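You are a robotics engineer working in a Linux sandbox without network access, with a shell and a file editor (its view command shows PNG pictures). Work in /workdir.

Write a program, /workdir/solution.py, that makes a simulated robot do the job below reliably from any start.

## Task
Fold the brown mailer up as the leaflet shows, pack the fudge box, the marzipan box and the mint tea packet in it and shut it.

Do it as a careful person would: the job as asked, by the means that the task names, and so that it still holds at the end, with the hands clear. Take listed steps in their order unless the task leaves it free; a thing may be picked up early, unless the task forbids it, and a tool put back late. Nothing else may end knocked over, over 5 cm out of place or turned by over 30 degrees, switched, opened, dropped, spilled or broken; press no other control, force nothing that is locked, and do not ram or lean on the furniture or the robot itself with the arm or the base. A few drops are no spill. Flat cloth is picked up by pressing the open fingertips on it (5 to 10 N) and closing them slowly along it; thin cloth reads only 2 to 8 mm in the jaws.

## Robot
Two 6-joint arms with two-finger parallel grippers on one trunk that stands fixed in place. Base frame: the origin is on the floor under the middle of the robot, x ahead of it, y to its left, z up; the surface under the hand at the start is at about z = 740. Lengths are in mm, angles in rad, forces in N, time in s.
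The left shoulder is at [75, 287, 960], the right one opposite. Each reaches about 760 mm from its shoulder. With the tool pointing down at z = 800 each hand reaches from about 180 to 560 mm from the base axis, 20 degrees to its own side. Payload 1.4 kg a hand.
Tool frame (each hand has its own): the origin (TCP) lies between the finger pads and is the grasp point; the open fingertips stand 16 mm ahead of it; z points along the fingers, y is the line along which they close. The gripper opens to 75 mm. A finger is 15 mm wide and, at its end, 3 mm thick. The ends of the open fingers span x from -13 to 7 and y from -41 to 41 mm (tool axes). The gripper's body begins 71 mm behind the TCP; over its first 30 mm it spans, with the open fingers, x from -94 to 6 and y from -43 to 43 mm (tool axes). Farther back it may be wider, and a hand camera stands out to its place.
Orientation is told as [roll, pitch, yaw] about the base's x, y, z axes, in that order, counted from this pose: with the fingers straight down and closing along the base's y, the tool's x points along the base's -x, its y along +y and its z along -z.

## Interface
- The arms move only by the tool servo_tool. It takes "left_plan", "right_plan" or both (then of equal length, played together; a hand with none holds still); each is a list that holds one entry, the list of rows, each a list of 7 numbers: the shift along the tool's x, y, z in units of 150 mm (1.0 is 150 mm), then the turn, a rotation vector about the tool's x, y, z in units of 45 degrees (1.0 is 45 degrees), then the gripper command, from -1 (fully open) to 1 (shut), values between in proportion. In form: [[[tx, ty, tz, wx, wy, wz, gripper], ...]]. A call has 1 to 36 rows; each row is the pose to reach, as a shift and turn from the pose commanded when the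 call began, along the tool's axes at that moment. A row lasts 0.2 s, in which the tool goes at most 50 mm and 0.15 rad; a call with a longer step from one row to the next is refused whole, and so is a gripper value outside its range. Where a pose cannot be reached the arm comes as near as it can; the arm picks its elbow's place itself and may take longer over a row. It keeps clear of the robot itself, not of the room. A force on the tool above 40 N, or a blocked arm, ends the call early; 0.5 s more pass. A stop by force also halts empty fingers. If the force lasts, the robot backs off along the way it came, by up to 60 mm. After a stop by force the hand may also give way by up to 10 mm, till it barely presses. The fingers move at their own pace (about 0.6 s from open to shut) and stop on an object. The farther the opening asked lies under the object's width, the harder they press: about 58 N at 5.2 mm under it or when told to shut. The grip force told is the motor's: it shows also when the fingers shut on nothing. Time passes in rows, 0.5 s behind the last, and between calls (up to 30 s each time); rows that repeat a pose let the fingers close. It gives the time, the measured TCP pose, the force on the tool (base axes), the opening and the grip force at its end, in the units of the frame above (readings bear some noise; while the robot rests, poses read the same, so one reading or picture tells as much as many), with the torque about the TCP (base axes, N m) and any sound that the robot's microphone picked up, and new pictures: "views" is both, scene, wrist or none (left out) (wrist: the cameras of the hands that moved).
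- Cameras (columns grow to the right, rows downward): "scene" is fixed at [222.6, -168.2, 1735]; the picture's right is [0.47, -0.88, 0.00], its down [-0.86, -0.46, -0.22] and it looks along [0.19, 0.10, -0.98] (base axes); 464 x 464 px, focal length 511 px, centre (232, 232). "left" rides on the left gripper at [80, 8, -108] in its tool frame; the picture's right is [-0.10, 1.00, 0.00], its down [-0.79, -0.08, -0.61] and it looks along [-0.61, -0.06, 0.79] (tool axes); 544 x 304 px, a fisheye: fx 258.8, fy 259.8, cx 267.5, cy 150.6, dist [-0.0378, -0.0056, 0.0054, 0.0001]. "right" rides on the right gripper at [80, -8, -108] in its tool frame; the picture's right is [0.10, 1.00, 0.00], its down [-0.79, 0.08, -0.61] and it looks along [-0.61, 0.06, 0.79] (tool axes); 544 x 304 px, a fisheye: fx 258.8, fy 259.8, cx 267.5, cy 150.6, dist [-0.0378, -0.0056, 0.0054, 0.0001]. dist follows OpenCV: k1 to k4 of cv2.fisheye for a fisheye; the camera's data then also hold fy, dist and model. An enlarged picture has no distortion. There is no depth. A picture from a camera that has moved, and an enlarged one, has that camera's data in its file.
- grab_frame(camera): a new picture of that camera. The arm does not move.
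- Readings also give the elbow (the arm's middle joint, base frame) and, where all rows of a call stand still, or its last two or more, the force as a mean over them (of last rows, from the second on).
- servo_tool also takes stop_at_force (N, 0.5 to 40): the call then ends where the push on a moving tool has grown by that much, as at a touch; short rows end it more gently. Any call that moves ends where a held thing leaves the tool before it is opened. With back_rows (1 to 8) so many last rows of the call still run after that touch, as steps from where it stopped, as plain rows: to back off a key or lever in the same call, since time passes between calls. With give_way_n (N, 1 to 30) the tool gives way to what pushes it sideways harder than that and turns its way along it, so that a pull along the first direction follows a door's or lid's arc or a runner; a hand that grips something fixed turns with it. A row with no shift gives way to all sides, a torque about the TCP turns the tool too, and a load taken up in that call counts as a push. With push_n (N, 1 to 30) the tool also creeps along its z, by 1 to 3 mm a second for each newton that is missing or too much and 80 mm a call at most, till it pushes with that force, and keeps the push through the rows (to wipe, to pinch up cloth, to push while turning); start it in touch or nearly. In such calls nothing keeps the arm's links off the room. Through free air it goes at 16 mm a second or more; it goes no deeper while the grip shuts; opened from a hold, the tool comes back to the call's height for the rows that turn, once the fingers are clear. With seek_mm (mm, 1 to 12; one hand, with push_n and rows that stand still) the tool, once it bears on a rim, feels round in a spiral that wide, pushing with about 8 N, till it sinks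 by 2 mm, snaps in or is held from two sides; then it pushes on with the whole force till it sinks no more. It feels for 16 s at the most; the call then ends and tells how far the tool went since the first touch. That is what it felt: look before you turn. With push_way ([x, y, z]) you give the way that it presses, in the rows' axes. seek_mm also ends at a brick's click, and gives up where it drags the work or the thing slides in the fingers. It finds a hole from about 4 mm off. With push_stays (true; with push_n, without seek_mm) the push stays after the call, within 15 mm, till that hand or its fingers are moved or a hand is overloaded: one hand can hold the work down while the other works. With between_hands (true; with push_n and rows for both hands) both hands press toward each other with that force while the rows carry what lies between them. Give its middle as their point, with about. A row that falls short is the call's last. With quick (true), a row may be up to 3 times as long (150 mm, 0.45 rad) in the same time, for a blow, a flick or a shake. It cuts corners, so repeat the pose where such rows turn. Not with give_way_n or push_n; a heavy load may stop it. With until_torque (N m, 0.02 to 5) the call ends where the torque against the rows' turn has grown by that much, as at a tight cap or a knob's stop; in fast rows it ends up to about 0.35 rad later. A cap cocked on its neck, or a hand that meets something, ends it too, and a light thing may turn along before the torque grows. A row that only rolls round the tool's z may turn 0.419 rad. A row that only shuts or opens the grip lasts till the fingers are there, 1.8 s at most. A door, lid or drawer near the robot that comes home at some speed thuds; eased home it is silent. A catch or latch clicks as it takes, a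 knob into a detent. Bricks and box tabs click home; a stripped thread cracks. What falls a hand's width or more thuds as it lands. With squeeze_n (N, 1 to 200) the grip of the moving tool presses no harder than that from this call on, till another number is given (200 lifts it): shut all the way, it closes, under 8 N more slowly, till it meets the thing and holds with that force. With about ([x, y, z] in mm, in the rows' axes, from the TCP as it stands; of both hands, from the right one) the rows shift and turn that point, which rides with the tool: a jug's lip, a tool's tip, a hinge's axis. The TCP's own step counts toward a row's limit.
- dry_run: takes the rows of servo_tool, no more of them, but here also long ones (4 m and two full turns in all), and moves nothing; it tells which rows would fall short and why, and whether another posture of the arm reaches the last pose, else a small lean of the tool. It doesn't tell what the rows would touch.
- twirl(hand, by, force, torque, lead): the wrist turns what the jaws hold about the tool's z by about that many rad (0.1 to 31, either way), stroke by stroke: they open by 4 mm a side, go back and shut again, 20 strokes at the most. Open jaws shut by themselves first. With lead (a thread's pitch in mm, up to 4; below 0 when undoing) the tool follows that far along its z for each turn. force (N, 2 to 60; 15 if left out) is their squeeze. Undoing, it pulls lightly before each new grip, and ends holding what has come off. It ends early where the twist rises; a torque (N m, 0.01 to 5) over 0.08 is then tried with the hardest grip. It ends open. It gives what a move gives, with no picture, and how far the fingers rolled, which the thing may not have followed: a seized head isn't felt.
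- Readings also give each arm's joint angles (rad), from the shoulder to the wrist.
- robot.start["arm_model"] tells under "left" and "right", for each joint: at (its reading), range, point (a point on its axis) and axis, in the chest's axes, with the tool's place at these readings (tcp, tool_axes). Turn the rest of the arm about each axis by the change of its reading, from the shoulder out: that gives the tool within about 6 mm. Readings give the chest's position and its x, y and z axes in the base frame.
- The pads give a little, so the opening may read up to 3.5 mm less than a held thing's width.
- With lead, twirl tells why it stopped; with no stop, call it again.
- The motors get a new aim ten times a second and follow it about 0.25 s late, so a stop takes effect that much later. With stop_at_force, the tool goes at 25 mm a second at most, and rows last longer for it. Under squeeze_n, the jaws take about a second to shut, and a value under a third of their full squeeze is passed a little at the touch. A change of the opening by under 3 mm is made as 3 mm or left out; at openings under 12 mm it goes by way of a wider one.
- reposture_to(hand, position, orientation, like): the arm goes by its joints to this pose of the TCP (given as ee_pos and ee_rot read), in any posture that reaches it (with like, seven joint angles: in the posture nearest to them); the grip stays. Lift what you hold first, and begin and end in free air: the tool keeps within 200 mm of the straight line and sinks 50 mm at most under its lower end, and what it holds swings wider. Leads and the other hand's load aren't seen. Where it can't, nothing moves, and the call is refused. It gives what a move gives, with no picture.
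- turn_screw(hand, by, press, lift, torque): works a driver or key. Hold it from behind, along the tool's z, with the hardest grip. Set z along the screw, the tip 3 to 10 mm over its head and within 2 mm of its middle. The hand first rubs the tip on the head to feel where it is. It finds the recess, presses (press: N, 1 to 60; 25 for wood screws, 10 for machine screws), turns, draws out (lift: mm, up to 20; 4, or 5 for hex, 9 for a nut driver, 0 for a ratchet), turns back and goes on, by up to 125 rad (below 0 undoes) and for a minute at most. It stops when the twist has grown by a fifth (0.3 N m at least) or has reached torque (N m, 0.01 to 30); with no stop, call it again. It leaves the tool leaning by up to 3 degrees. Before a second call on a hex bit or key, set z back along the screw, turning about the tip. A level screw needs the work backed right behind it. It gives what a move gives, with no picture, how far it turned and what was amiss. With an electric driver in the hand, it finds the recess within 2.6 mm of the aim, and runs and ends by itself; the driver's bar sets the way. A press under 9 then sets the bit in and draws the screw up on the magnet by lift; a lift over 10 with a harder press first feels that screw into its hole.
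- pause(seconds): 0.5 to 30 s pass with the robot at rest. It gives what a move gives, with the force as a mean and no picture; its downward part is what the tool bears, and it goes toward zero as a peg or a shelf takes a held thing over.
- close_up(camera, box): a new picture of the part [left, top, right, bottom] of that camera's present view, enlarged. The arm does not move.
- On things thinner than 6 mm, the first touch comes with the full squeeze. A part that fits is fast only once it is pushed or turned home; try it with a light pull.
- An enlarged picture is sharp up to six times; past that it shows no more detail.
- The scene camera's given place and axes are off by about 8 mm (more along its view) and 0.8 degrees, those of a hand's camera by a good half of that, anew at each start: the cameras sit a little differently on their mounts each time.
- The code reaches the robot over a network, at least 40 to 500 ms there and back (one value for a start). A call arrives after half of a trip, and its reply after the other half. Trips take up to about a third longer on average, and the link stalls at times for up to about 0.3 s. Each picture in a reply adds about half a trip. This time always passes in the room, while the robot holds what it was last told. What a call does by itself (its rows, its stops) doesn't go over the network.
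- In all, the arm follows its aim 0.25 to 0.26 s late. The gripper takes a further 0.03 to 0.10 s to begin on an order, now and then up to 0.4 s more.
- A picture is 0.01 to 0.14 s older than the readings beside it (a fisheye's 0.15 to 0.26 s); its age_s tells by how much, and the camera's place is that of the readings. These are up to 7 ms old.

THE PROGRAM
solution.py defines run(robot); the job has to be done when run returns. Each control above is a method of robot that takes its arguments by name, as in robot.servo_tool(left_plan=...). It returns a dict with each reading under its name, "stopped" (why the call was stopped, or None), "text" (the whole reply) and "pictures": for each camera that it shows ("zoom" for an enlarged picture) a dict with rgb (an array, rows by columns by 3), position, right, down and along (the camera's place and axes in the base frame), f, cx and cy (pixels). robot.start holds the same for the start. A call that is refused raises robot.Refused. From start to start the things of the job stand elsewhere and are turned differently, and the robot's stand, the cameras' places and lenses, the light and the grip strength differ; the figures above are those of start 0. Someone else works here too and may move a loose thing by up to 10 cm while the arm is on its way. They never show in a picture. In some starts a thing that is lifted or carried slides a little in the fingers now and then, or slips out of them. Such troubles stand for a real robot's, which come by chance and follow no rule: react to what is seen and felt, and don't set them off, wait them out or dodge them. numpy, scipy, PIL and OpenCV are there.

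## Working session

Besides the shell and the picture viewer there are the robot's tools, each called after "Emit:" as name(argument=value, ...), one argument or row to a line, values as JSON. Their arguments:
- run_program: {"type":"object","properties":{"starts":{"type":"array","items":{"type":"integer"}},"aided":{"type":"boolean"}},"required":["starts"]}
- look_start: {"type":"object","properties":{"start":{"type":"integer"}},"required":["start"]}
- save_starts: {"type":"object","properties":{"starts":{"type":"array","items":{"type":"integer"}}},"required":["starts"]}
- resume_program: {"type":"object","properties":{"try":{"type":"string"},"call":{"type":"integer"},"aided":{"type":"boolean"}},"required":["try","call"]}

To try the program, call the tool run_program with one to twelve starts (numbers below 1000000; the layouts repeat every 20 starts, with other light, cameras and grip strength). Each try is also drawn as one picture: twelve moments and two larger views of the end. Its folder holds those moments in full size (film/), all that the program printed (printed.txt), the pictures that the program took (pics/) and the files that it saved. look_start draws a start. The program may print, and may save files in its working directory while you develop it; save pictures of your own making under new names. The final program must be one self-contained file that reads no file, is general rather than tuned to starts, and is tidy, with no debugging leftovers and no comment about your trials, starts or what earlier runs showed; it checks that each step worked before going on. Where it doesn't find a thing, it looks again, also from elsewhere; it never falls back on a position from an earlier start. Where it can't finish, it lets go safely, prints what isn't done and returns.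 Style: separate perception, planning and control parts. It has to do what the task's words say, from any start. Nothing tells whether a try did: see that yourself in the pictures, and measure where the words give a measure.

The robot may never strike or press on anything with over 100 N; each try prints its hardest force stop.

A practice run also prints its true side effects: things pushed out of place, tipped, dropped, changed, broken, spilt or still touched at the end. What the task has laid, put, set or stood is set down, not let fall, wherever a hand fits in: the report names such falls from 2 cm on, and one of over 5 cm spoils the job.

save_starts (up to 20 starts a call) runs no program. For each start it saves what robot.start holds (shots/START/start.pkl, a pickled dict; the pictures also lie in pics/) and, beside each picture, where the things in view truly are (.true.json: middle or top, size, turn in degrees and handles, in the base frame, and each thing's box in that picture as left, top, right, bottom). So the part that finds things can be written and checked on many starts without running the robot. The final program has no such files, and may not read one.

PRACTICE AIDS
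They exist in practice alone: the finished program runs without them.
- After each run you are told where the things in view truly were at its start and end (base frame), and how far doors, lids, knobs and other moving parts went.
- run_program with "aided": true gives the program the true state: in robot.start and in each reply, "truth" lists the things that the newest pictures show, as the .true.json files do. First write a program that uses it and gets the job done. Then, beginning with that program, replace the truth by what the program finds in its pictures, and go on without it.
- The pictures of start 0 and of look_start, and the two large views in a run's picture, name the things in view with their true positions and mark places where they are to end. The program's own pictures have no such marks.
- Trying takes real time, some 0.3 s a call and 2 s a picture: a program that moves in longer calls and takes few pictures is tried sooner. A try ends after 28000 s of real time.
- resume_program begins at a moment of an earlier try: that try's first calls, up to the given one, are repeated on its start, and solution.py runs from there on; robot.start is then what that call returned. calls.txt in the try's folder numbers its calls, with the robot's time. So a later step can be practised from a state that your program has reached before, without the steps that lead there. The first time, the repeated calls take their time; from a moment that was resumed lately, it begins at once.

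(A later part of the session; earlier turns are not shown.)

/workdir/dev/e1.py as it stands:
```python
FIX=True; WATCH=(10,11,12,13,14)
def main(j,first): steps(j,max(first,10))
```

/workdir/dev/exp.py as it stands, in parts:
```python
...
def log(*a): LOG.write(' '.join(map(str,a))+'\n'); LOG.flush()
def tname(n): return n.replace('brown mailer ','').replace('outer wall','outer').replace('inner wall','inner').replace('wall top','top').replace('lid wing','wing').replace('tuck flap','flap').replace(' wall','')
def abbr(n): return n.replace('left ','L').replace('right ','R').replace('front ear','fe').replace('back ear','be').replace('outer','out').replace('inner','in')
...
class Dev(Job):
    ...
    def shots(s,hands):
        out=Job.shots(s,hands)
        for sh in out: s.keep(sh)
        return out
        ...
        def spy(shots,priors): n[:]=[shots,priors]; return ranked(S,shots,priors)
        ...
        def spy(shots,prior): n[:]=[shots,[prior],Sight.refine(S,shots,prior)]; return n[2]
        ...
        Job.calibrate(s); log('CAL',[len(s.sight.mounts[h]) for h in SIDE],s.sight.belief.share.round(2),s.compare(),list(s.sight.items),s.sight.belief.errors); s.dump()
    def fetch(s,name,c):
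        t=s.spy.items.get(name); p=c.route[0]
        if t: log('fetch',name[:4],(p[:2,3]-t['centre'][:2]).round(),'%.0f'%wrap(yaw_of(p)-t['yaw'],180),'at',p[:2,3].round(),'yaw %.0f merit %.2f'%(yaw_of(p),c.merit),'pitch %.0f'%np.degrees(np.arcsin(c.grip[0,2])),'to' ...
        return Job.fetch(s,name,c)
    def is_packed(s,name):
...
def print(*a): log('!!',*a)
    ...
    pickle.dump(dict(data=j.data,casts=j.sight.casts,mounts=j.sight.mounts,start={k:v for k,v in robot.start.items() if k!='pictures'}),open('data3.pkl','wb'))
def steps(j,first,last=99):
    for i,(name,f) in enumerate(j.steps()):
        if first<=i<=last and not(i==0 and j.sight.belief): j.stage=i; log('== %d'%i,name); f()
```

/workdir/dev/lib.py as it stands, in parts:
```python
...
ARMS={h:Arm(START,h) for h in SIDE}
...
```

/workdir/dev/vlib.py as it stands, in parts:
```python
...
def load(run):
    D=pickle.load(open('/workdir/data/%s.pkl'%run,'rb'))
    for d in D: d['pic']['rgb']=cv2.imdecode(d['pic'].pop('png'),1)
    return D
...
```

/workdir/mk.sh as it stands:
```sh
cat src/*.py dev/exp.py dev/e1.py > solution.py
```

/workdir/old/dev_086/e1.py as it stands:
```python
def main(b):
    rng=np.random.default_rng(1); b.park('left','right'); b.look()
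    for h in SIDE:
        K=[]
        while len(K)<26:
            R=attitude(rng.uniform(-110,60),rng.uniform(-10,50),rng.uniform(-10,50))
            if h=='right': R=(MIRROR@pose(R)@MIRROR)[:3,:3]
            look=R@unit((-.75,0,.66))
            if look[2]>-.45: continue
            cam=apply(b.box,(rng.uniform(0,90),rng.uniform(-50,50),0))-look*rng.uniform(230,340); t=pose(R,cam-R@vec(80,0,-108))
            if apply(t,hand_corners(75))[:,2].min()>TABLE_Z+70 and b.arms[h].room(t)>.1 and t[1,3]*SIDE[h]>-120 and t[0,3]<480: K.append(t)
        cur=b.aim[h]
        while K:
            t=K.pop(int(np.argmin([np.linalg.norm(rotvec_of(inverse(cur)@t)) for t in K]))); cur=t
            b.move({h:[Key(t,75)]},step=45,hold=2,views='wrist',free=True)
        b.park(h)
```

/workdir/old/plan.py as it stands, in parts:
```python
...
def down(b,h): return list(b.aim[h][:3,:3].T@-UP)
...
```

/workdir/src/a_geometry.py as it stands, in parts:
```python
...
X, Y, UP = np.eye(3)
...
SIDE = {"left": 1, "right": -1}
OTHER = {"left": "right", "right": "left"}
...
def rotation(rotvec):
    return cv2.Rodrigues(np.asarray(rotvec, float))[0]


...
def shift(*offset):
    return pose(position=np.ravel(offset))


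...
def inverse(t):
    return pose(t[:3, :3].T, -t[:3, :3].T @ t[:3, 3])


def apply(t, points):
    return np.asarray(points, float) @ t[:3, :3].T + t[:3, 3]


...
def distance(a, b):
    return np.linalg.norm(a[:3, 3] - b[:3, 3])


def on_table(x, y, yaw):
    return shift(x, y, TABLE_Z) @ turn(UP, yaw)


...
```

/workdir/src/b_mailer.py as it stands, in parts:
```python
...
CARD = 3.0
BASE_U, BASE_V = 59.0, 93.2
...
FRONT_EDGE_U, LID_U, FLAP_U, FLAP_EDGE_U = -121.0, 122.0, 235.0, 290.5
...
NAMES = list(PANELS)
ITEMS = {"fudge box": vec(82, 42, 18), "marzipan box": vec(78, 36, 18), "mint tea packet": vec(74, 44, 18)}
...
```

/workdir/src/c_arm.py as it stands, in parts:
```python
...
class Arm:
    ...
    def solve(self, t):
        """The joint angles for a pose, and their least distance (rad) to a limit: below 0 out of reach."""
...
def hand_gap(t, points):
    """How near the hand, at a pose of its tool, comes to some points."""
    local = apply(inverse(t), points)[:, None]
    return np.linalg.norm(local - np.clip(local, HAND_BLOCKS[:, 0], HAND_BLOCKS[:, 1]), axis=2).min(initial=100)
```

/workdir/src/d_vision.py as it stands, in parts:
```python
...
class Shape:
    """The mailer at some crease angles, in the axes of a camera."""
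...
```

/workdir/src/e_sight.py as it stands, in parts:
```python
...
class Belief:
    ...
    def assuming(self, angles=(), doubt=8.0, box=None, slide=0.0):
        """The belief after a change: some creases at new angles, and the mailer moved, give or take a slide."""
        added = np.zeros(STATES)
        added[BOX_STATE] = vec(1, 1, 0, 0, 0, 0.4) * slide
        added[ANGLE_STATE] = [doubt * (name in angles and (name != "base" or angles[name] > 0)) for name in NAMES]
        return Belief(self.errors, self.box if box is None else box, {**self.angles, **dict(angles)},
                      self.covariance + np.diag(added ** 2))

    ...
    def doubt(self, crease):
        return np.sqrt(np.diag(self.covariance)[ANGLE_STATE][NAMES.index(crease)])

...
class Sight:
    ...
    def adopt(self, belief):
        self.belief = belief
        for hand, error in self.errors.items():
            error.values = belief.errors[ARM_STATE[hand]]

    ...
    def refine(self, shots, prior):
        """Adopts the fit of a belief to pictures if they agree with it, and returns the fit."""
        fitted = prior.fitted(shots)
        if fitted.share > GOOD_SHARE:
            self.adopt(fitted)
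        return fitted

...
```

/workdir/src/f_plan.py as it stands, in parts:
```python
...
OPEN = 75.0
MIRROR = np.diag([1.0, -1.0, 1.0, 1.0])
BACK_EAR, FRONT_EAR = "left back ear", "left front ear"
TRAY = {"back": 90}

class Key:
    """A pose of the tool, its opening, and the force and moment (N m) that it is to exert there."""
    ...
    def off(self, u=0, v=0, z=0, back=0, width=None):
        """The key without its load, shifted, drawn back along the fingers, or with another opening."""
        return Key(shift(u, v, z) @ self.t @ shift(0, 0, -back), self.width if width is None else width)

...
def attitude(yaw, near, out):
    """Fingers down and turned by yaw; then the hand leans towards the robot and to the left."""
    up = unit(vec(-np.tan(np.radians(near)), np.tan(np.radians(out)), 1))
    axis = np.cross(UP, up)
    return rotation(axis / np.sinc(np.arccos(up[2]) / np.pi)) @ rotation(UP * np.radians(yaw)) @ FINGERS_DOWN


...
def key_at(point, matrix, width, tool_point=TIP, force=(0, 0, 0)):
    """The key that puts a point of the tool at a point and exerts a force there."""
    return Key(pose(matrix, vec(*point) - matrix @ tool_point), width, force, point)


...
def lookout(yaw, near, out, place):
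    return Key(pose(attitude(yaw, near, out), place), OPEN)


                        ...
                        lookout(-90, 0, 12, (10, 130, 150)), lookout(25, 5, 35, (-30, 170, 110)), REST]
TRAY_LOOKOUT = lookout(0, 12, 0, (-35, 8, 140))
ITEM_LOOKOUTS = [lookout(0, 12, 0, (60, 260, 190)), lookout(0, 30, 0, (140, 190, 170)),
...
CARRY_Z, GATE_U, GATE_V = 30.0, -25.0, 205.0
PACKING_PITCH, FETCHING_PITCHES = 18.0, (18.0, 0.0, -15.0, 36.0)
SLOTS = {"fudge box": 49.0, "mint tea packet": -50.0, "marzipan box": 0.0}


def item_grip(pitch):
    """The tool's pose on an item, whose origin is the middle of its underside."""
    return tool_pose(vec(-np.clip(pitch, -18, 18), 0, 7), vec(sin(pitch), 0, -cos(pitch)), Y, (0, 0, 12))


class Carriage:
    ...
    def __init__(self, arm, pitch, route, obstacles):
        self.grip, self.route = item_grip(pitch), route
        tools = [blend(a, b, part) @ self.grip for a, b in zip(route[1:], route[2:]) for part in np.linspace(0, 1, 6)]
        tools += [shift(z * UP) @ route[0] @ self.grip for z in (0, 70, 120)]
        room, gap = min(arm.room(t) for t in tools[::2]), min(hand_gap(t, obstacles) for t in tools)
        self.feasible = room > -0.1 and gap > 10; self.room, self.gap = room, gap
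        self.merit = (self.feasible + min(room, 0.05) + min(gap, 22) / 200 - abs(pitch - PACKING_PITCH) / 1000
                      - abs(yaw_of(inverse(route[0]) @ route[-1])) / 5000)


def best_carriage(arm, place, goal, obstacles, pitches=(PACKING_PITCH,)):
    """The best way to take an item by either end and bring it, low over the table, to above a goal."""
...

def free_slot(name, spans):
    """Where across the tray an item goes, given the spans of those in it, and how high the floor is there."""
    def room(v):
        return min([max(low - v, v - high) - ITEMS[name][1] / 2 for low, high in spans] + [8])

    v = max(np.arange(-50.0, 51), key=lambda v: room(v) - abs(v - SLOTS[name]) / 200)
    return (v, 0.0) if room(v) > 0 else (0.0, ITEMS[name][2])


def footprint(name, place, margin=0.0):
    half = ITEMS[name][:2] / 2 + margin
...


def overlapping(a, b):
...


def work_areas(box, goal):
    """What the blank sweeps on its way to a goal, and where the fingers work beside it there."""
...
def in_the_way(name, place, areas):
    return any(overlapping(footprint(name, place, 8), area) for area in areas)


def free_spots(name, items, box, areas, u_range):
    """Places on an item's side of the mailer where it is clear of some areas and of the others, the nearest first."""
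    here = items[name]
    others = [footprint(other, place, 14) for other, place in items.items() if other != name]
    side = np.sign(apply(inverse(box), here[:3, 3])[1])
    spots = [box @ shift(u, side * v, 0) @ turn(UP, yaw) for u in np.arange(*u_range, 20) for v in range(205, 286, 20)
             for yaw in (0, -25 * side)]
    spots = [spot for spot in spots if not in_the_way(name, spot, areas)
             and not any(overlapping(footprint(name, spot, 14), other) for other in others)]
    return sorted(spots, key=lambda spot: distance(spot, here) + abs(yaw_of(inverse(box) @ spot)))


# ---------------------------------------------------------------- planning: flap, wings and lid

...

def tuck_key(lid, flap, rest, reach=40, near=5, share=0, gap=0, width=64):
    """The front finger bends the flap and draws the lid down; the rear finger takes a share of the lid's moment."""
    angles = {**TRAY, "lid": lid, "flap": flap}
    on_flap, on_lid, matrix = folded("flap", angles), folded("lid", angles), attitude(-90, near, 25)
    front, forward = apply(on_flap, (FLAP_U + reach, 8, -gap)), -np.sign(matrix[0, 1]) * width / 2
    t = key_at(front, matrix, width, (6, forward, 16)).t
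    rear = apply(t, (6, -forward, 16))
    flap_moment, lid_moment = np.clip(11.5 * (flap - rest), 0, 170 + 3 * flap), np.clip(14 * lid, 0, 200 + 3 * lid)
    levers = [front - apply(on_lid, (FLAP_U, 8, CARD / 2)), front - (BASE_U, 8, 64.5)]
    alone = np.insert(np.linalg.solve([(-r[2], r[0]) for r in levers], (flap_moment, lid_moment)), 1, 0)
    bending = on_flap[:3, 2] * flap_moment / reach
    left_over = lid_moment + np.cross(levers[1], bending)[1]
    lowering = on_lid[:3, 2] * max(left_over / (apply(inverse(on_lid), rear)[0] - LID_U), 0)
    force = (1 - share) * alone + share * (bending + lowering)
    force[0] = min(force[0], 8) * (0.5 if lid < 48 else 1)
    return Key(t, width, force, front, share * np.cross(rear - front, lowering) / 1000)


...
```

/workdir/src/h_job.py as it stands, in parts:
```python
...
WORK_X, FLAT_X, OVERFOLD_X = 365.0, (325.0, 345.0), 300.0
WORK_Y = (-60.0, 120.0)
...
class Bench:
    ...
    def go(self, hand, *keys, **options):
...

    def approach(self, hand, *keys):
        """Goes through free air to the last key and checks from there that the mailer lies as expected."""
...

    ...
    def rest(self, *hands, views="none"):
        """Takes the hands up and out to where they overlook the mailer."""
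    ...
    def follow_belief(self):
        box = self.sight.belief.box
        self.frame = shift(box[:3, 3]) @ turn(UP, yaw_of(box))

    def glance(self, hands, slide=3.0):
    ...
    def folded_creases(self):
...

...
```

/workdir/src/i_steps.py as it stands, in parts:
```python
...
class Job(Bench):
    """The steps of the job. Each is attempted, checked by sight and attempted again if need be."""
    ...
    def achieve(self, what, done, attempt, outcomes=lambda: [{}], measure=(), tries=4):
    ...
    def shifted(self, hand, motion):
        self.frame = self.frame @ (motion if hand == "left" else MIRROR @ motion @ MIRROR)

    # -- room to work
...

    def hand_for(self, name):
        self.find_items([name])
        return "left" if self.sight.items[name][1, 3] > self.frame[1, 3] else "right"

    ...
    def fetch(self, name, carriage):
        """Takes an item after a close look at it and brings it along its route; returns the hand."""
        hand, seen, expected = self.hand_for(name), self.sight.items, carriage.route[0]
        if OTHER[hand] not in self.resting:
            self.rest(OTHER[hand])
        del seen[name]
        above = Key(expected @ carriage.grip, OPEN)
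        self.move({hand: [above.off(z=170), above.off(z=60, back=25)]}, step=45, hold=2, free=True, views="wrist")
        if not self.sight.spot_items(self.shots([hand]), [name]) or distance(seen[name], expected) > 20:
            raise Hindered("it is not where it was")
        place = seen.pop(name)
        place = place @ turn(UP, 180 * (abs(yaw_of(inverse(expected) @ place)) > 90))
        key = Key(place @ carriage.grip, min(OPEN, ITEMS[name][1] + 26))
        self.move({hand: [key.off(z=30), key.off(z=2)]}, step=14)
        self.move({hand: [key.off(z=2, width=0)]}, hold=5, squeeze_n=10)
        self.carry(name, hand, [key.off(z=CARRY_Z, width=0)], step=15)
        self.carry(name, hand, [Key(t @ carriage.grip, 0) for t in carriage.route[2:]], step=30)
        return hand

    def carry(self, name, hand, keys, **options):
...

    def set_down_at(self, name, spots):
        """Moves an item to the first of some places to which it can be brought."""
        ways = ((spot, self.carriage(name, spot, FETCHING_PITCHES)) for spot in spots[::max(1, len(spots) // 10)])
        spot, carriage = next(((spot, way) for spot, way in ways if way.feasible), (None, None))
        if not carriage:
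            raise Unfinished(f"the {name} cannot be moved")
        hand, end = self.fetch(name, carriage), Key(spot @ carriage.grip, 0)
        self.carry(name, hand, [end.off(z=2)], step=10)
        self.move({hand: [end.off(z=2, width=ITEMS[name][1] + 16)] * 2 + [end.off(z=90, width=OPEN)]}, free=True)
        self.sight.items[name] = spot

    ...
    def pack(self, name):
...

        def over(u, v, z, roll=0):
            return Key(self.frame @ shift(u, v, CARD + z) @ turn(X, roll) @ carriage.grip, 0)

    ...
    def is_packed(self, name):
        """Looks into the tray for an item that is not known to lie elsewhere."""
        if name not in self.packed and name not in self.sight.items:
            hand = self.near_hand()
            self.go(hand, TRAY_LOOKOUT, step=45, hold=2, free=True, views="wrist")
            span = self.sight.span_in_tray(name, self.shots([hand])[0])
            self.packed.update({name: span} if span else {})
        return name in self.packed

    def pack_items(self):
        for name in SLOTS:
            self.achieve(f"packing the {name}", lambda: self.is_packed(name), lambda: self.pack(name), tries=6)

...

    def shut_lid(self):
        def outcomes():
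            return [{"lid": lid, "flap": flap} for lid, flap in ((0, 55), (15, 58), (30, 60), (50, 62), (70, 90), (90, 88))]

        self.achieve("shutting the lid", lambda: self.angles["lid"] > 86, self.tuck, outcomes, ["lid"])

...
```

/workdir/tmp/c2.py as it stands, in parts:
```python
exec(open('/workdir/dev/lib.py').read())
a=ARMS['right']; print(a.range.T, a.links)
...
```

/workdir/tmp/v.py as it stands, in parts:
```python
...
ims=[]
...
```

```bash
cd /workdir && python3 - <<'E'
p='src/f_plan.py'; s=open(p).read()
a=s.index("        tools += [shift(z * UP)"); b=s.index("        self.merit")
s=s[:a]+'''        room = min(arm.room(t) for t in tools[::2] + tools[-1:])
        gap = min(hand_gap(t, obstacles) for t in tools + [shift(z * UP) @ tools[0] for z in (-CARRY_Z, 50, 100)])
        self.feasible = room > -0.1 and gap > 10
'''+s[b:]
s=s.replace("(18.0, 0.0, -15.0, 36.0)","(18.0, 6.0, -6.0, -18.0, 36.0)")
a=s.index("def free_spots("); b=s.index("# ---------------------------------------------------------------- planning: flap")
s=s[:a]+'''def free_spots(name, items, box, areas):
    """Places on an item's side of the mailer where it is clear of some areas and of the others, the nearest first."""
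    here = items[name]
    others = [footprint(other, place, 12) for other, place in items.items() if other != name]
    side = np.sign(apply(inverse(box), here[:3, 3])[1])
    spots = [box @ shift(u, side * v, 0) for u in range(10, 211, 25) for v in (210, 235, 260, 285)]
    spots = [spot for spot in spots if not in_the_way(name, spot, areas)
             and not any(overlapping(footprint(name, spot, 12), other) for other in others)]
    return sorted(spots, key=lambda spot: distance(spot, here) + 2 * abs(apply(inverse(box), spot[:3, 3])[1]))


'''+s[b:]
s=s.replace('''TRAY = {"back": 90}''','''TRAY = {"back": 90}''')
s=s.replace('''def free_slot(''','''def packing_carriage(arms, place, tray):
    """The hand on an item's side, and how it brings the item to the gate beside the tray."""
    hand = hand_beside(tray, place)
    return hand, best_carriage(arms[hand], place, tray @ shift(GATE_U, SIDE[hand] * GATE_V, 0), apply(tray, TRAY_RIM))


def free_slot(''')
s=s.replace('''def item_grip(pitch):''','''def hand_beside(box, place):
    return "left" if place[1, 3] > box[1, 3] else "right"


def item_grip(pitch):''')
s=s.replace('''"marzipan box": 0.0}
''','''"marzipan box": 0.0}
TRAY_RIM = Shape(np.eye(4), [0 if name in ("base", "lid", "flap") or "wing" in name else 90 for name in NAMES]).rim[::2]
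''')
open(p,'w').write(s)

p='src/i_steps.py'; s=open(p).read()
a=s.index("    def hand_for("); b=s.index("        if OTHER[hand] not in self.resting:")
s=s[:a]+'''    def place_of(self, name):
        self.find_items([name])
        return self.sight.items[name]

    def fetch(self, name, hand, carriage):
        """Takes an item after a close look at it and brings it along its route."""
        seen, expected = self.sight.items, carriage.route[0]
'''+s[b:]
s=s.replace('''for t in carriage.route[2:]], step=30)
        return hand
''','''for t in carriage.route[2:]], step=30)
''')
a=s.index("    def set_down_at("); b=s.index("        def over(u, v, z, roll=0):")
s=s[:a]+'''    def best_move(self, name, box, areas, obstacles):
        """The hand and the carriage that bring an item to the handiest free place; None if there is no such place."""
        place = self.place_of(name)
        hand, spots = hand_beside(box, place), free_spots(name, self.sight.items, box, areas)
        carriages = [best_carriage(self.control.arms[hand], place, spot, obstacles, FETCHING_PITCHES)
                     for spot in spots[:3] + spots[3::8]]
        return (hand, max(carriages, key=lambda way: way.feasible or way.merit)) if spots else None

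    def set_down(self, name, hand, carriage):
        self.fetch(name, hand, carriage)
        spot = shift(-CARRY_Z * UP) @ carriage.route[-1]
        end = Key(spot @ carriage.grip, 0)
        self.carry(name, hand, [end.off(z=2)], step=10)
        self.move({hand: [end.off(z=2, width=ITEMS[name][1] + 16)] * 2 + [end.off(z=90, width=OPEN)]}, free=True)
        self.sight.items[name] = spot

    def put_aside(self, name, goal):
        """Moves an item that is in the way, or that the upright lid would screen."""
        def move():
            place, areas = self.place_of(name), work_areas(self.frame, goal)
            screened = place[0, 3] > WORK_X and not packing_carriage(self.control.arms, place, on_table(WORK_X, goal[1, 3], 0))[1].feasible
            return (screened or in_the_way(name, place, areas)) and self.best_move(name, goal, areas, np.zeros((0, 3)))

        self.achieve(f"putting the {name} aside", lambda: not move(), lambda: self.set_down(name, *move()), tries=5)

    def pack(self, name):
        hand, carriage = packing_carriage(self.control.arms, self.place_of(name), self.frame)
        move = not carriage.feasible and self.best_move(name, self.frame, [], apply(self.frame, TRAY_RIM))
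        if move and move[1].merit > carriage.merit:
            return self.set_down(name, *move)
        self.fetch(name, hand, carriage)
        side, (v, floor) = SIDE[hand], free_slot(name, self.packed.values())
        roll = 8 * np.sign(v) * (abs(v) > 20)

'''+s[b:]
s=s.replace('''        for name in SLOTS:
            self.achieve(f"packing''','''        for name in sorted(SLOTS, key=lambda item: not packing_carriage(self.control.arms, self.place_of(item), self.frame)[1].feasible):
            self.achieve(f"packing''')
open(p,'w').write(s)
p='dev/exp.py'; s=open(p).read()
s=s.replace("def fetch(s,name,c):","def fetch(s,name,h,c):").replace("Job.fetch(s,name,c)","Job.fetch(s,name,h,c)")
open(p,'w').write(s)
E
cat > tmp/c1.py <<'E'
import sys,json,pickle,time
exec(open('/workdir/dev/lib.py').read())
class J(Job):
    def __init__(s,items,frame):
        class C: arms=ARMS
        class S: pass
        s.control=C; s.sight=S(); s.sight.items=items; s.frame=frame; s.packed={}; s.o=''
    def find_items(s,n): pass
    def survey(s,*a): pass
    def set_down(s,n,h,c): s.sight.items[n]=shift(-CARRY_Z*UP)@c.route[-1]; s.o+='%s->(%d,%d)p%d m%.2f '%(n[:4],*c.route[-1][:2,3],np.degrees(np.arcsin(c.grip[0,2])).round(),c.merit)
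    def fetch(s,n,h,c): s.o+='%s %.2f '%(n[:4],c.merit); del s.sight.items[n]; s.packed[n]=(SLOTS[n]-20,SLOTS[n]+20)
    def carry(s,*a,**k): pass
    def move(s,*a,**k): pass
    def is_packed(s,n): return n in s.packed
for k in range(20):
    T={}
    for f in glob.glob(f'/workdir/shots/{k}/pics/*.true.json'):
        d=json.load(open(f)); d=d if isinstance(d,list) else d.get('things',d)
        for t in d: T[t['name']]=t
    items={n:on_table(*T[n]['centre'][:2],T[n]['yaw']) for n in ITEMS}; m=T['brown mailer']; box=on_table(*m['centre'][:2],m['yaw']+90)
    goal=on_table(np.clip(box[0,3],*FLAT_X),np.clip(box[1,3],*WORK_Y),0); t0=time.time(); j=J(items,box)
    try:
        for n in ITEMS: j.put_aside(n,goal)
        j.frame=on_table(365,goal[1,3],0); j.o+='|| '; j.pack_items()
    except Unfinished as e: j.o+='FAIL %s'%e
    print(k,'y%d'%goal[1,3],j.o,'%.1fs'%(time.time()-t0))
E
python3 tmp/c1.py
```

```text
0 y-45 marz->(335,-330)p-6 m1.13 || fudg 1.15 mint 1.13 marz 1.16  1.1s
1 y29 fudg->(530,239)p18 m1.16 mint->(530,-181)p18 m1.15 || fudg 1.13 mint 1.13 marz 1.15  2.6s
2 y41 marz->(353,-244)p6 m1.14 || fudg 1.13 mint 1.15 marz 1.16  1.1s
3 y120 fudg->(530,355)p18 m1.15 mint->(530,-90)p18 m1.16 || fudg 1.15 mint 1.13 marz 1.14  2.7s
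4 y-35 || fudg 1.12 mint 1.16 marz 1.01  0.3s
5 y24 || fudg 1.12 mint 1.14 marz 1.16  0.3s
6 y117 fudg->(530,327)p18 m1.16 marz->(355,-168)p18 m1.15 || fudg 1.13 mint 1.15 marz 1.16  2.2s
7 y-60 || fudg 1.11 mint 1.14 marz 1.01  0.3s
8 y103 marz->(355,-182)p18 m1.15 mint->(555,-107)p18 m1.15 || fudg 1.15 mint 1.13 marz 1.16  2.4s
9 y113 fudg->(555,323)p18 m1.15 marz->(530,-97)p18 m1.15 || fudg 1.13 mint 1.09 marz 1.13  2.4s
10 y120 fudg->(555,355)p18 m1.16 || fudg 1.15 mint 1.16 marz 1.15  1.4s
11 y7 || fudg 1.16 mint 1.00 marz 1.06  0.3s
12 y97 fudg->(535,307)p18 m1.15 || fudg 1.13 mint 1.14 marz 1.14  1.6s
13 y97 fudg->(513,307)p18 m1.16 mint->(438,-138)p18 m1.16 || fudg 1.13 mint 1.15 marz 1.16  2.8s
14 y0 fudg->(530,210)p18 m1.15 marz->(505,-235)p18 m1.15 || fudg 1.13 mint 1.06 marz 1.15  2.6s
15 y115 fudg->(510,325)p18 m1.14 marz->(510,-95)p18 m1.15 || fudg 1.13 mint 1.16 marz 1.13  2.4s
16 y8 fudg->(510,218)p18 m1.15 mint->(335,-277)p18 m1.15 || fudg 1.13 mint 1.16 marz 1.16  1.9s
17 y-32 marz->(505,-292)p36 m1.04 || fudg 1.16 mint 1.12 marz 1.16  1.4s
18 y17 || fudg 1.16 mint 1.09 marz 1.15  0.3s
19 y92 fudg->(510,327)p18 m1.14 || fudg 1.15 mint 1.15 marz 1.16  1.5s
```

```bash
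cd /workdir && sh mk.sh
```

```text
(no output)
```

Emit:
resume_program(
  try="090_start5",
  call=164,
  aided=true,
)

```text
start 5: the program ran to its end; ended at 733 s after 105 calls; force stops 0; side effects: none; picture: runs/093_start5/film.png
truly, at the start (base frame, mm): brown mailer middle [386.0, 24.0, 741.0], turned -97.0 degrees; fudge box middle [598.0, 234.0, 749.0], turned -13.0 degrees; brown mailer inside top [390.0, 23.0, 743.0], turned -97.0 degrees; marzipan box middle [415.0, -254.0, 749.0], turned -15.0 degrees; mint tea packet middle [544.0, -218.0, 749.0], turned 103.0 degrees; waste strainer middle [361.0, 481.0, 765.0], turned -90.0 degrees; waste bowl middle [361.0, 571.0, 780.0], turned -90.0 degrees; brown mailer right inner wall middle [362.0, -169.0, 741.0], turned to 0.0 degrees (shut 90.0, open 0.0); brown mailer right front ear middle [283.0, -80.0, 741.0], turned to -0.0 degrees (shut 90.0, open 0.0); brown mailer right wall top middle [366.0, -135.0, 741.0], turned to 0.0 degrees (shut 90.0, open 0.0); brown mailer right outer wall middle [370.0, -100.0, 741.0], turned to -0.0 degrees (shut 90.0, open 0.0); thumb screw middle [451.0, 481.0, 779.0], turned -90.0 degrees; brown mailer right back ear middle [460.0, -103.0, 741.0], turned to 0.0 degrees (shut 90.0, open 0.0); waste gasket middle [451.0, 571.0, 765.0], turned -90.0 degrees; brown mailer front wall middle [297.0, 35.0, 741.0], turned to 0.0 degrees (shut 90.0, open 0.0); long slat middle [461.0, -353.0, 770.0], turned -180.0 degrees
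truly, at the end (base frame, mm): brown mailer middle [331.0, 29.0, 741.0], turned -91.0 degrees; brown mailer right wall top middle [330.0, -61.0, 805.0], turned to 87.6 degrees (shut 90.0, open 0.0); brown mailer left wall top middle [332.0, 119.0, 805.0], turned to 80.1 degrees (shut 90.0, open 0.0); brown mailer right outer wall middle [330.0, -65.0, 773.0], turned to 89.6 degrees (shut 90.0, open 0.0); brown mailer left outer wall middle [332.0, 122.0, 773.0], turned to 89.6 degrees (shut 90.0, open 0.0); brown mailer right inner wall middle [330.0, -58.0, 774.0], turned to 91.7 degrees (shut 90.0, open 0.0); brown mailer right lid wing middle [331.0, -50.0, 779.0], turned to 97.4 degrees (shut 90.0, open 0.0); brown mailer left inner wall middle [332.0, 115.0, 775.0], turned to 99.1 degrees (shut 90.0, open 0.0); brown mailer left lid wing middle [332.0, 108.0, 779.0], turned to 96.8 degrees (shut 90.0, open 0.0); brown mailer lid middle [331.0, 29.0, 802.0], turned to 91.1 degrees (shut 90.0, open 0.0); long slat middle [461.0, -353.0, 770.0], turned -180.0 degrees; brown mailer tuck flap middle [275.0, 29.0, 772.0], turned to 88.5 degrees (shut 90.0, open 0.0); brown mailer front wall middle [272.0, 29.0, 773.0], turned to 89.2 degrees (shut 90.0, open 0.0); brown mailer back wall middle [390.0, 28.0, 773.0], turned to 91.2 degrees (shut 90.0, open 0.0); waste strainer middle [361.0, 481.0, 765.0], turned -90.0 degrees; short slat middle [461.0, -393.0, 770.0], turned -180.0 degrees
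truly, parts that move: brown mailer right inner wall turns from 90 (shut) to 0 (open) degrees: 0 at the start, 0 to 91.7 on the way, 91.7 at the end; brown mailer right front ear turns from 90 (shut) to 0 (open) degrees: -0 at the start, -0 to 89.5 on the way, 89.5 at the end; brown mailer right wall top turns from 90 (shut) to 0 (open) degrees: 0 at the start, 0 to 87.8 on the way, 87.6 at the end; brown mailer right outer wall turns from 90 (shut) to 0 (open) degrees: -0 at the start, -0 to 89.6 on the way, 89.6 at the end; brown mailer right back ear turns from 90 (shut) to 0 (open) degrees: 0 at the start, 0 to 89.5 on the way, 89.5 at the end; brown mailer front wall turns from 90 (shut) to 0 (open) degrees: 0 at the start, 0 to 90.3 on the way, 89.2 at the end; brown mailer right lid wing turns from 90 (shut) to 0 (open) degrees: 0.1 at the start, 0.1 to 166.7 on the way, 97.4 at the end; brown mailer left lid wing turns from 90 (shut) to 0 (open) degrees: -1.3 at the start, -1.3 to 165.5 on the way, 96.8 at the end
```

```bash
cd /workdir && ./lg
```

```text
--- 093_start5
resume 0.5 090_start5/sta stage 9
== 10 pack the items
fetch fudg [1 -3] 3 at [599 231] yaw -10 merit 1.11 pitch 18 to [345 223]
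165 L[202 203 88] F[3 0 1] w74 M[383 23]3
166 L[214 203 6] F[0 -1 2] w68
167 L[216 202 5] F[6 -2 3] w41
168 L[213 203 27] F[2 -1 -3] w41
169 L[-45 205 30] F[3 0 -4] w41
170 L[-18 47 73] F[-5 5 1] w41
171 L[-17 49 12] F[-1 1 6] w41
172 L[-17 49 13] F[-1 0 0] w48
173 L[-49 33 112] F[2 -4 -2] w48
174 L[-38 212 172] F[-5 0 -2] w75 R[-40 -210 172] F[-6 0 -1] w75
S@174 n2 sh0.93 d[-1 -4]-0.3 Ltop:75/80 Lout:93/90
175 L[-33 5 123] F[-5 5 -2] w75
packed? fudg [28.3 72] (array([-7., 47., 12]), '0', 0)
fetch mint [-3 -3] -1 at [541 -221] yaw 102 merit 1.14 pitch 18 to [367 -187]
176 L[-39 213 172] F[-4 0 -2] w75
177 R[149 -271 86] F[-6 0 0] w75
178 R[151 -266 6] F[1 -1 2] w70
179 R[153 -264 3] F[-7 -1 0] w43
180 R[151 -264 26] F[1 0 -4] w43
181 R[-45 -203 29] F[5 1 -3] w43
182 R[-17 -47 73] F[-6 -4 1] w43
183 R[-16 -47 11] F[0 0 2] w43
184 R[-15 -48 11] F[-4 -5 3] w50 M[383 22]4
185 R[-49 -33 111] F[1 0 -4] w50
186 L[-40 213 173] F[3 0 1] w75 R[-37 -211 173] F[-5 0 -1] w75
S@186 n2 sh0.94 d[-2 -3]-0.6 Ltop:72/80
FIXED ['Ltop']
187 L[-33 6 123] F[-4 5 0] w75
packed? mint [-68.7 -23.8] (array([2., -49., 12]), '-1', 0)
fetch marz [-4 2] -3 at [411 -252] yaw -18 merit 1.16 pitch 18 to [368 -187]
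188 L[-39 213 171] F[1 0 -2] w75
189 R[-12 -261 88] F[0 -1 3] w75
190 R[0 -272 3] F[0 0 2] w63
191 R[0 -271 3] F[-1 1 5] w36
192 R[1 -272 28] F[1 0 -5] w36
193 R[-44 -206 29] F[1 0 -3] w36
194 R[-17 4 73] F[-5 -5 0] w36
195 R[-17 3 9] F[-1 0 3] w36
196 R[-17 2 8] F[0 2 3] w42 M[383 22]3
197 R[-48 3 109] F[1 0 -3] w42
198 L[-39 212 172] F[-1 0 -2] w75 R[-39 -212 173] F[-7 0 -2] w75
S@198 n2 sh0.95 d[-3 -2]0.5 Ltop:74/80
199 L[-32 6 123] F[-5 5 0] w75
packed? marz [-14.8 23.7] (array([-3., 3., 12]), '0', 0)
== 11 fold the tuck flap
200 R[-60 -103 138] F[4 1 -1] w38 {'right hand out of reach, a': 'row 10 (row 10: the arm would meet the other arm; short by 4.0 mm and '}
!! folding the tuck flap: a pose is out of reach
201 R[-59 -130 200] F[-1 1 -2] w62
202 L[-45 6 188] F[0 0 -3] w75
203 L[-39 211 174] F[-1 0 2] w75 R[-38 -208 174] F[-6 0 -1] w75
S@203 n2 sh0.94 flap=-1~3.5 lid=-1~2.2 d[-1 -4]0.1 Ltop:72/80
FIXED ['Ltop']
204 R[-61 -54 79] F[0 -1 2] w36
 glance sh0.92/56 [1 -3 0] d[-2 -1]-0.0 Rtop:93/88 Ltop:75/80
205 R[-61 -28 29] F[-4 -3 2] w36
206 R[-61 -28 29] F[-4 -4 3] w2 M[382 22]3
207 R[-60 -29 29] F[4 2 1] w2 M[367 31]2 t2
208 R[-62 -31 26] F[-2 -6 24] w2 M[367 31]1 t2
209 L[64 68 239] F[8 0 3] w39 M[367 32]1 t2
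 glance sh0.18/7 [0 0 0] d[14 -11]2.0 Rtop:93/88 Ltop:75/80
!! folding the tuck flap: the mailer is not where it was
210 R[-73 -78 73] F[0 1 -3] w26 M[365 31]1
211 L[67 113 291] F[-7 0 -5] w63
212 L[-41 209 173] F[-3 0 -1] w75 R[-39 -210 174] F[-5 -1 -1] w75
213 L[0 181 212] F[1 0 -1] w75 R[2 -181 211] F[0 0 -3] w75
214 L[-42 210 174] F[1 0 2] w75 R[-43 -211 175] F[2 0 1] w75
S@214 n4 sh0.88 flap=-2~2.5 lid=-1~1.5 d[0 -3]-0.3 Rtop:95/88 Ltop:72/80
FIXED ['Rtop', 'Ltop']
215 R[-62 -54 78] F[0 -2 2] w36
 glance sh0.88/54 [2 -2 0] d[-2 -1]-0.4 Rtop:93/88 Ltop:75/80
216 R[-61 -31 28] F[-4 -5 2] w36
217 R[-60 -30 28] F[-2 -3 3] w2
218 R[-60 -31 28] F[-3 -2 0] w2
219 R[-62 -34 25] F[0 -1 24] w2
220 L[63 70 239] F[-8 1 -2] w39
 glance sh0.85/38 [2 0 0] d[-1 -1]-0.4 Rtop:93/88 Ltop:75/80
221 L[61 33 203] F[3 0 2] w39
222 L[63 33 203] F[4 -1 2] w2
223 L[93 35 173] F[-3 4 6] w2 back=85 flap=98 lid=-21
224 L[14 37 185] F[11 -3 0] w2 M[365 34]2 back=91 flap=58 lid=8
225 L[-34 77 210] F[4 -2 -1] w34 lid=2
226 R[-56 -64 84] F[0 1 -4] w34 flap=56
227 L[-39 214 169] F[-5 1 -2] w75 R[-39 -210 173] F[-5 -1 -2] w74
S@227 n2 sh0.87 flap=56~2.7 lid=2~2.3 d[-1 -3]-0.3 Rtop:93/88 Ltop:73/80
FIXED ['Ltop']
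== 12 fold the right wing
228 L[-61 53 76] F[-1 2 2] w36
 glance sh0.90/49 [2 -1 0] d[-2 -2]0.0 flap:62/56
229 L[-60 27 28] F[-1 1 3] w36 lid=0
230 L[-60 27 28] F[2 -1 3] w2 M[364 34]2
231 L[-62 28 28] F[-4 3 0] w2 M[365 -27]0
232 L[-64 30 25] F[-2 4 25] w2
233 R[109 -120 121] F[7 -2 -3] w53
234 R[49 -44 127] F[-3 -1 0] w13 Rwing=167
235 R[49 -44 127] F[-2 -1 -1] w13
236 R[47 -125 135] F[-5 2 1] w57 Rwing=98
237 L[-61 63 82] F[3 -4 -3] w34 M[366 -27]0
238 L[-41 209 173] F[-5 1 -2] w75 R[-41 -210 175] F[5 0 1] w75
239 L[0 181 211] F[-2 -1 -3] w75 R[2 -182 214] F[-2 0 -3] w75
240 L[-42 210 174] F[1 0 1] w75 R[-40 -209 175] F[1 0 2] w75
S@240 n4 sh0.89 Rwing=99~3.3 d[-1 -2]-0.3 Rtop:82/88
== 13 fold the left wing
241 R[-59 -53 76] F[-1 -2 2] w36
 glance sh0.88/82 [2 -3 0] d[-2 0]-0.6 Rtop:84/88
242 R[-60 -27 28] F[-3 -4 2] w36 M[367 -27]0 lid=-1
243 R[-59 -27 28] F[-4 -3 2] w2
244 R[-59 -27 29] F[-3 -4 1] w2 M[367 29]1
245 R[-60 -30 26] F[-3 -5 25] w2 M[367 30]0
246 L[111 118 120] F[6 2 -3] w54
247 L[53 43 127] F[-2 2 0] w13 Lwing=165 lid=1
248 L[53 43 127] F[-2 2 1] w13
249 L[51 124 137] F[-6 -2 2] w57 Lwing=97
250 R[-56 -62 84] F[2 4 -2] w34 lid=-2
251 L[-41 209 174] F[4 0 1] w74 R[-40 -209 173] F[-5 -1 -2] w75
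S@251 n2 sh0.91 Lwing=99~3.5 d[0 -4]-0.1 Rtop:82/88 Ltop:76/80
== 14 shut the lid
252 L[67 3 215] F[0 -1 3] w64
 glance sh0.83/39 [1 0 0] d[-1 -4]0.1 Rtop:82/88 Ltop:76/80
253 L[-28 7 125] F[4 -3 3] w64 M[368 30]0 flap=84 lid=44
254 R[72 -22 37] F[1 -1 3] w75
255 R[68 -23 32] F[9 2 0] w75
256 L[-5 7 114] F[-1 0 5] w70 R[63 -24 32] F[7 -2 0] w75 M[367 30]0 flap=114 lid=42
257 L[-6 6 104] F[-5 1 7] w70 R[63 -23 32] F[11 -1 0] w75 M[366 30]0 flap=116 lid=44
258 L[-7 5 96] F[-5 0 7] w70 R[65 -23 31] F[4 -2 0] w75 M[368 30]0 lid=47
259 L[-7 5 91] F[-11 6 12] w71 R[65 -23 31] F[2 -3 0] w75 lid=49
260 L[-7 5 88] F[-8 4 18] w72 R[66 -23 31] F[3 -3 0] w75 lid=52
261 L[-8 5 82] F[-10 6 22] w75 R[66 -23 31] F[-2 -3 0] w75 lid=54
262 L[-9 6 80] F[-6 3 23] w75 R[69 -23 32] F[7 1 0] w75 back=90
263 L[-11 5 77] F[-3 3 23] w75 R[71 -23 32] F[-4 -2 1] w75 lid=66
264 R[93 -22 99] F[-2 0 -2] w75 lid=68
265 R[-39 -208 170] F[6 1 1] w75
266 L[-60 3 68] F[1 0 8] w75 M[333 28]-1 back=91 flap=88 lid=91
267 L[-61 4 67] F[0 1 15] w75
268 L[-71 4 130] F[1 0 -4] w75 M[331 29]-1
269 L[-40 209 174] F[-2 1 0] w75 R[-40 -209 171] F[3 0 -2] w75
S@269 n2 sh0.95 lid=84~1.1 d[0 -3]0.5 Rtop:82/88 Ltop:75/80 lid:84/91
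FIXED ['lid']
END stage 14 cpu 11 calls 105 {'Rin': 92, 'Rfe': 90, 'Rtop': 88, 'Rout': 90, 'Rbe': 90, 'front': 89, 'Lin': 99, 'Lfe': 90, 'Ltop': 80, 'Lout': 90, 'Lb
```

```bash
cd /workdir && ls runs/093_start5/pics | tail -42 | grep png | tr '\n' ' '; python3 tmp/v.py - left,right 0.75 3 -14 -11 -9 -6 -5 -1
```

```text
309_left.png 309_right.png 310_left.png 310_right.png 311_left.png 311_right.png 312_left.png 312_right.png 313_left.png 313_right.png 314_left.png 314_right.png 315_left.png 315_right.png 316_right.png 317_right.png 318_left.png 320_left.png 321_left.png 322_left.png 322_right.png 
```

View /workdir/tmp/a.png

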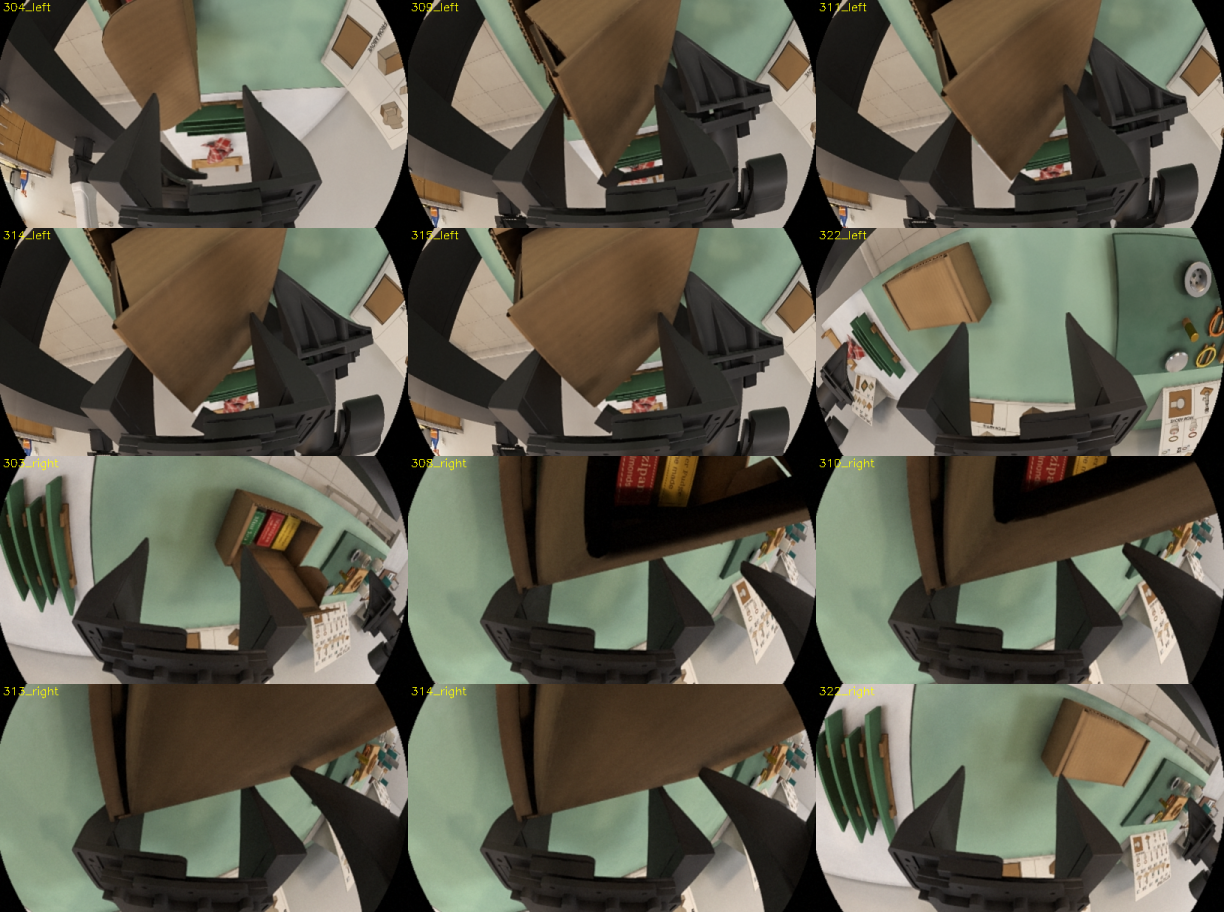

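```bash
cd /workdir && cp src/f_plan.py old/f_plan_093.py && cp src/i_steps.py old/i_steps_093.py && python3 - <<'E'
p='src/f_plan.py'; s=open(p).read()
a=s.index("def tuck_key(")
s=s[:a]+'''FLAP_REACH, LID_REACH = 35.0, 70.0


def corner_hand(near):
    return rotation(-Y * np.radians(near)) @ attitude(-90, 0, 25)


def tuck_key(lid, flap, rest, gap=0):
    """The front finger bends the flap and so draws the lid down."""
    angles = {**TRAY, "lid": lid, "flap": flap}
    front = spot("flap", angles, FLAP_U + FLAP_REACH, 8, -gap)
    moments = np.clip(11.5 * (flap - rest), 0, 170 + 3 * flap), np.clip(14 * lid, 0, 200 + 3 * lid)
    levers = [front - spot("lid", angles, FLAP_U, 8, CARD / 2), front - (BASE_U, 8, 64.5)]
    push, lift = np.linalg.solve([(-lever[2], lever[0]) for lever in levers], moments)
    return key_at(front, corner_hand(0), 66, (6, 33, 16), (min(push, 8) / 2, 0, lift))


def pinch_key(lid, flap):
    """The fingertips pinch the corner of lid and flap, so that the flap stays bent in while the lid goes down."""
    angles = {**TRAY, "lid": lid, "flap": flap}
    front, rear = spot("flap", angles, FLAP_U + FLAP_REACH, 8), spot("lid", angles, LID_U + LID_REACH, 8)
    span = rear - front
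    return key_at((front + rear) / 2, corner_hand(np.degrees(np.arctan2(span[2], span[0]))), np.linalg.norm(span) - 1,
                  (6, 0, 16), -6 * UP)


def lid_key(lid, press, near=-4, width=OPEN):
    """The rear finger's tip on the lid."""
    point = spot("lid", {**TRAY, "lid": lid}, LID_U + LID_REACH, 8)
    return key_at(point, corner_hand(near), width, (6, -width / 2, 16), -press * UP)
'''
s=s.replace("TRAY_LOOKOUT =","LID_LOOKOUT = lookout(-90, 0, 42, (-30, 145, 95))\nTRAY_LOOKOUT =")
open(p,'w').write(s)

p='src/i_steps.py'; s=open(p).read()
a=s.index("    def shut_lid("); b=s.index("    def steps(")
s=s[:a]+'''    def is_shut(self):
        """Looks from low beside the mailer, where even a slightly raised lid stands out."""
        if self.angles["lid"] > 76:
            self.go("left", LID_LOOKOUT, step=40, hold=2, free=True, views="wrist")
            self.sight.refine(self.shots(["left"]), self.sight.belief.assuming({"lid": 87}, 5, slide=2))
            self.rest("left")
        return self.angles["lid"] > 86

    def shut_lid(self):
        def outcomes():
            return [{"lid": lid, "flap": flap} for lid, flap in ((0, 55), (15, 58), (30, 60), (50, 64), (70, 100), (90, 88))]

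        self.achieve("shutting the lid", self.is_shut, self.tuck, outcomes, ["lid"])

    def tuck(self):
        hand, lid, flap = "left", self.angles["lid"], self.angles["flap"]
        if lid < 64:
            above = tuck_key(lid, flap, flap, gap=14).off()
            self.approach(hand, above.off(z=60), above)
            rows = [(lid + 2, flap + 4)] + [row for row in ((12, flap + 16), (30, flap + 18), (44, flap + 20)) if row[0] > lid + 2]
            self.go(hand, *(tuck_key(*row, flap) for row in rows), step=10)
            for row in ((47, 88), (49, 97), (51, 105), (54, 112), (59, 112), (64, 112), (69, 112)):
                self.go(hand, pinch_key(max(row[0], lid + 4), row[1]), step=6, hold=0)
            for row in ((70, 8, 20, 56), (72, 8, 12, 64), (75, 8, 6, OPEN)):
                self.go(hand, lid_key(*row), step=6, hold=0)
        else:
            self.approach(hand, lid_key(lid, 0).off(z=90), lid_key(lid, 0).off(z=40))
        self.go(hand, lid_key(82, 9, 0), lid_key(90, 10), step=5)
        self.go(hand, lid_key(90, 20), step=5, hold=25)
        self.go(hand, lid_key(88, 0), lid_key(88, 0).off(z=60), step=6, free=True)

'''+s[b:]
s=s.replace('''            self.packed.update({name: span} if span else {})
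''','''            self.packed.update({name: span} if span else {})
            self.rest(hand)
''')
s=s.replace('''        self.frame = self.frame @ (motion if hand == "left" else MIRROR @ motion @ MIRROR)
''','''        motion = motion if hand == "left" else MIRROR @ motion @ MIRROR
        self.frame = self.frame @ motion
        self.sight.adopt(self.sight.belief.assuming(box=self.sight.belief.box @ motion, slide=4))
''')
open(p,'w').write(s)
p='src/h_job.py'; s=open(p).read()
s=s.replace('''        box = self.sight.belief.box
        before = self.sight.belief.assuming(self.folded_creases(), 3, self.frame @ shift(0, 0, box[2, 3] - self.frame[2, 3]), slide)
''','''        before = self.sight.belief.assuming(self.folded_creases(), 3, slide=slide)
''')
open(p,'w').write(s)
p='dev/exp.py'; s=open(p).read()
s=s.replace("    def is_packed","""    def is_shut(s):
        r=Job.is_shut(s); log('shut?',r,'%.1f~%.1f sh%.2f'%(s.angles['lid'],s.sight.belief.doubt('lid'),s.sight.belief.share),s.spy.ang.get('lid')); return r
    def is_packed""")
open(p,'w').write(s)
E
cat > tmp/c2.py <<'E'
exec(open('/workdir/dev/lib.py').read())
print(corner_hand(0))
a=ARMS['left']
for y in (30,):
  for k in [LID_LOOKOUT,tuck_key(0,56,56,14),tuck_key(44,76,56)]+[pinch_key(*r) for r in ((47,88),(49,97),(54,112),(69,112))]+[lid_key(*r) for r in ((70, 8, 20, 56), (72, 8, 12, 64), (75, 8, 6, OPEN),(90,10))]:
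    print(apply(k.t,[(6,k.width/2,16),(6,-k.width/2,16)]).round().ravel(),'w%.0f'%k.width,k.force,'%.2f'%a.room(on_table(365,y,0)@k.t))
E
python3 tmp/c2.py; echo 'FIX=False; WATCH=(10,11,12,13,14)
def main(j,first): steps(j,max(first,10))' > dev/e1.py; sh mk.sh
```

```text
[[-0.    1.    0.  ]
 [ 0.91  0.   -0.42]
 [-0.42 -0.   -0.91]]
[  8. 139.  79. -68. 139.  79.] w75 [0. 0. 0.] 0.56
[ 39.   8. 210. -27.   8. 210.] w66 [-0.  0. -0.] 0.35
[ -51.    8.  130. -117.    8.  130.] w66 [ 1.96  0.   -5.36] 0.34
[  8.   8. 113. -49.   8. 118.] w57 [-0. -0. -6.] 0.52
[  7.   8. 112. -47.   8. 110.] w53 [-0. -0. -6.] 0.58
[  3.   8. 107. -42.   8.  97.] w46 [-0. -0. -6.] 0.55
[ -6.   8.  91. -47.   8.  70.] w46 [-0. -0. -6.] 0.33
[ 46.   8. 109.  -6.   8.  90.] w56 [-0. -0. -8.] 0.64
[ 55.   8. 101.  -7.   8.  88.] w64 [-0. -0. -8.] 0.61
[66.  8. 92. -8.  8. 84.] w75 [-0. -0. -8.] 0.54
[ 64.   8.  61. -11.   8.  66.] w75 [ -0.  -0. -10.] 0.46
```

```bash
cd /workdir && sed -i 's/66, (6, 33, 16)/66, (6, -33, 16)/; s/width, (6, -width \/ 2, 16), -press/width, (6, width \/ 2, 16), -press/' src/f_plan.py && python3 tmp/c2.py | tail -11 && sh mk.sh
```

```text
[  8. 139.  79. -68. 139.  79.] w75 [0. 0. 0.] 0.56
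[105.   8. 210.  39.   8. 210.] w66 [-0.  0. -0.] 0.17
[ 15.   8. 130. -51.   8. 130.] w66 [ 1.96  0.   -5.36] 0.54
[  8.   8. 113. -49.   8. 118.] w57 [-0. -0. -6.] 0.52
[  7.   8. 112. -47.   8. 110.] w53 [-0. -0. -6.] 0.58
[  3.   8. 107. -42.   8.  97.] w46 [-0. -0. -6.] 0.55
[ -6.   8.  91. -47.   8.  70.] w46 [-0. -0. -6.] 0.33
[ -6.   8.  90. -59.   8.  71.] w56 [-0. -0. -8.] 0.36
[ -7.   8.  88. -70.   8.  74.] w64 [-0. -0. -8.] 0.42
[ -8.   8.  84. -83.   8.  76.] w75 [-0. -0. -8.] 0.44
[-11.   8.  66. -86.   8.  71.] w75 [ -0.  -0. -10.] 0.50
```

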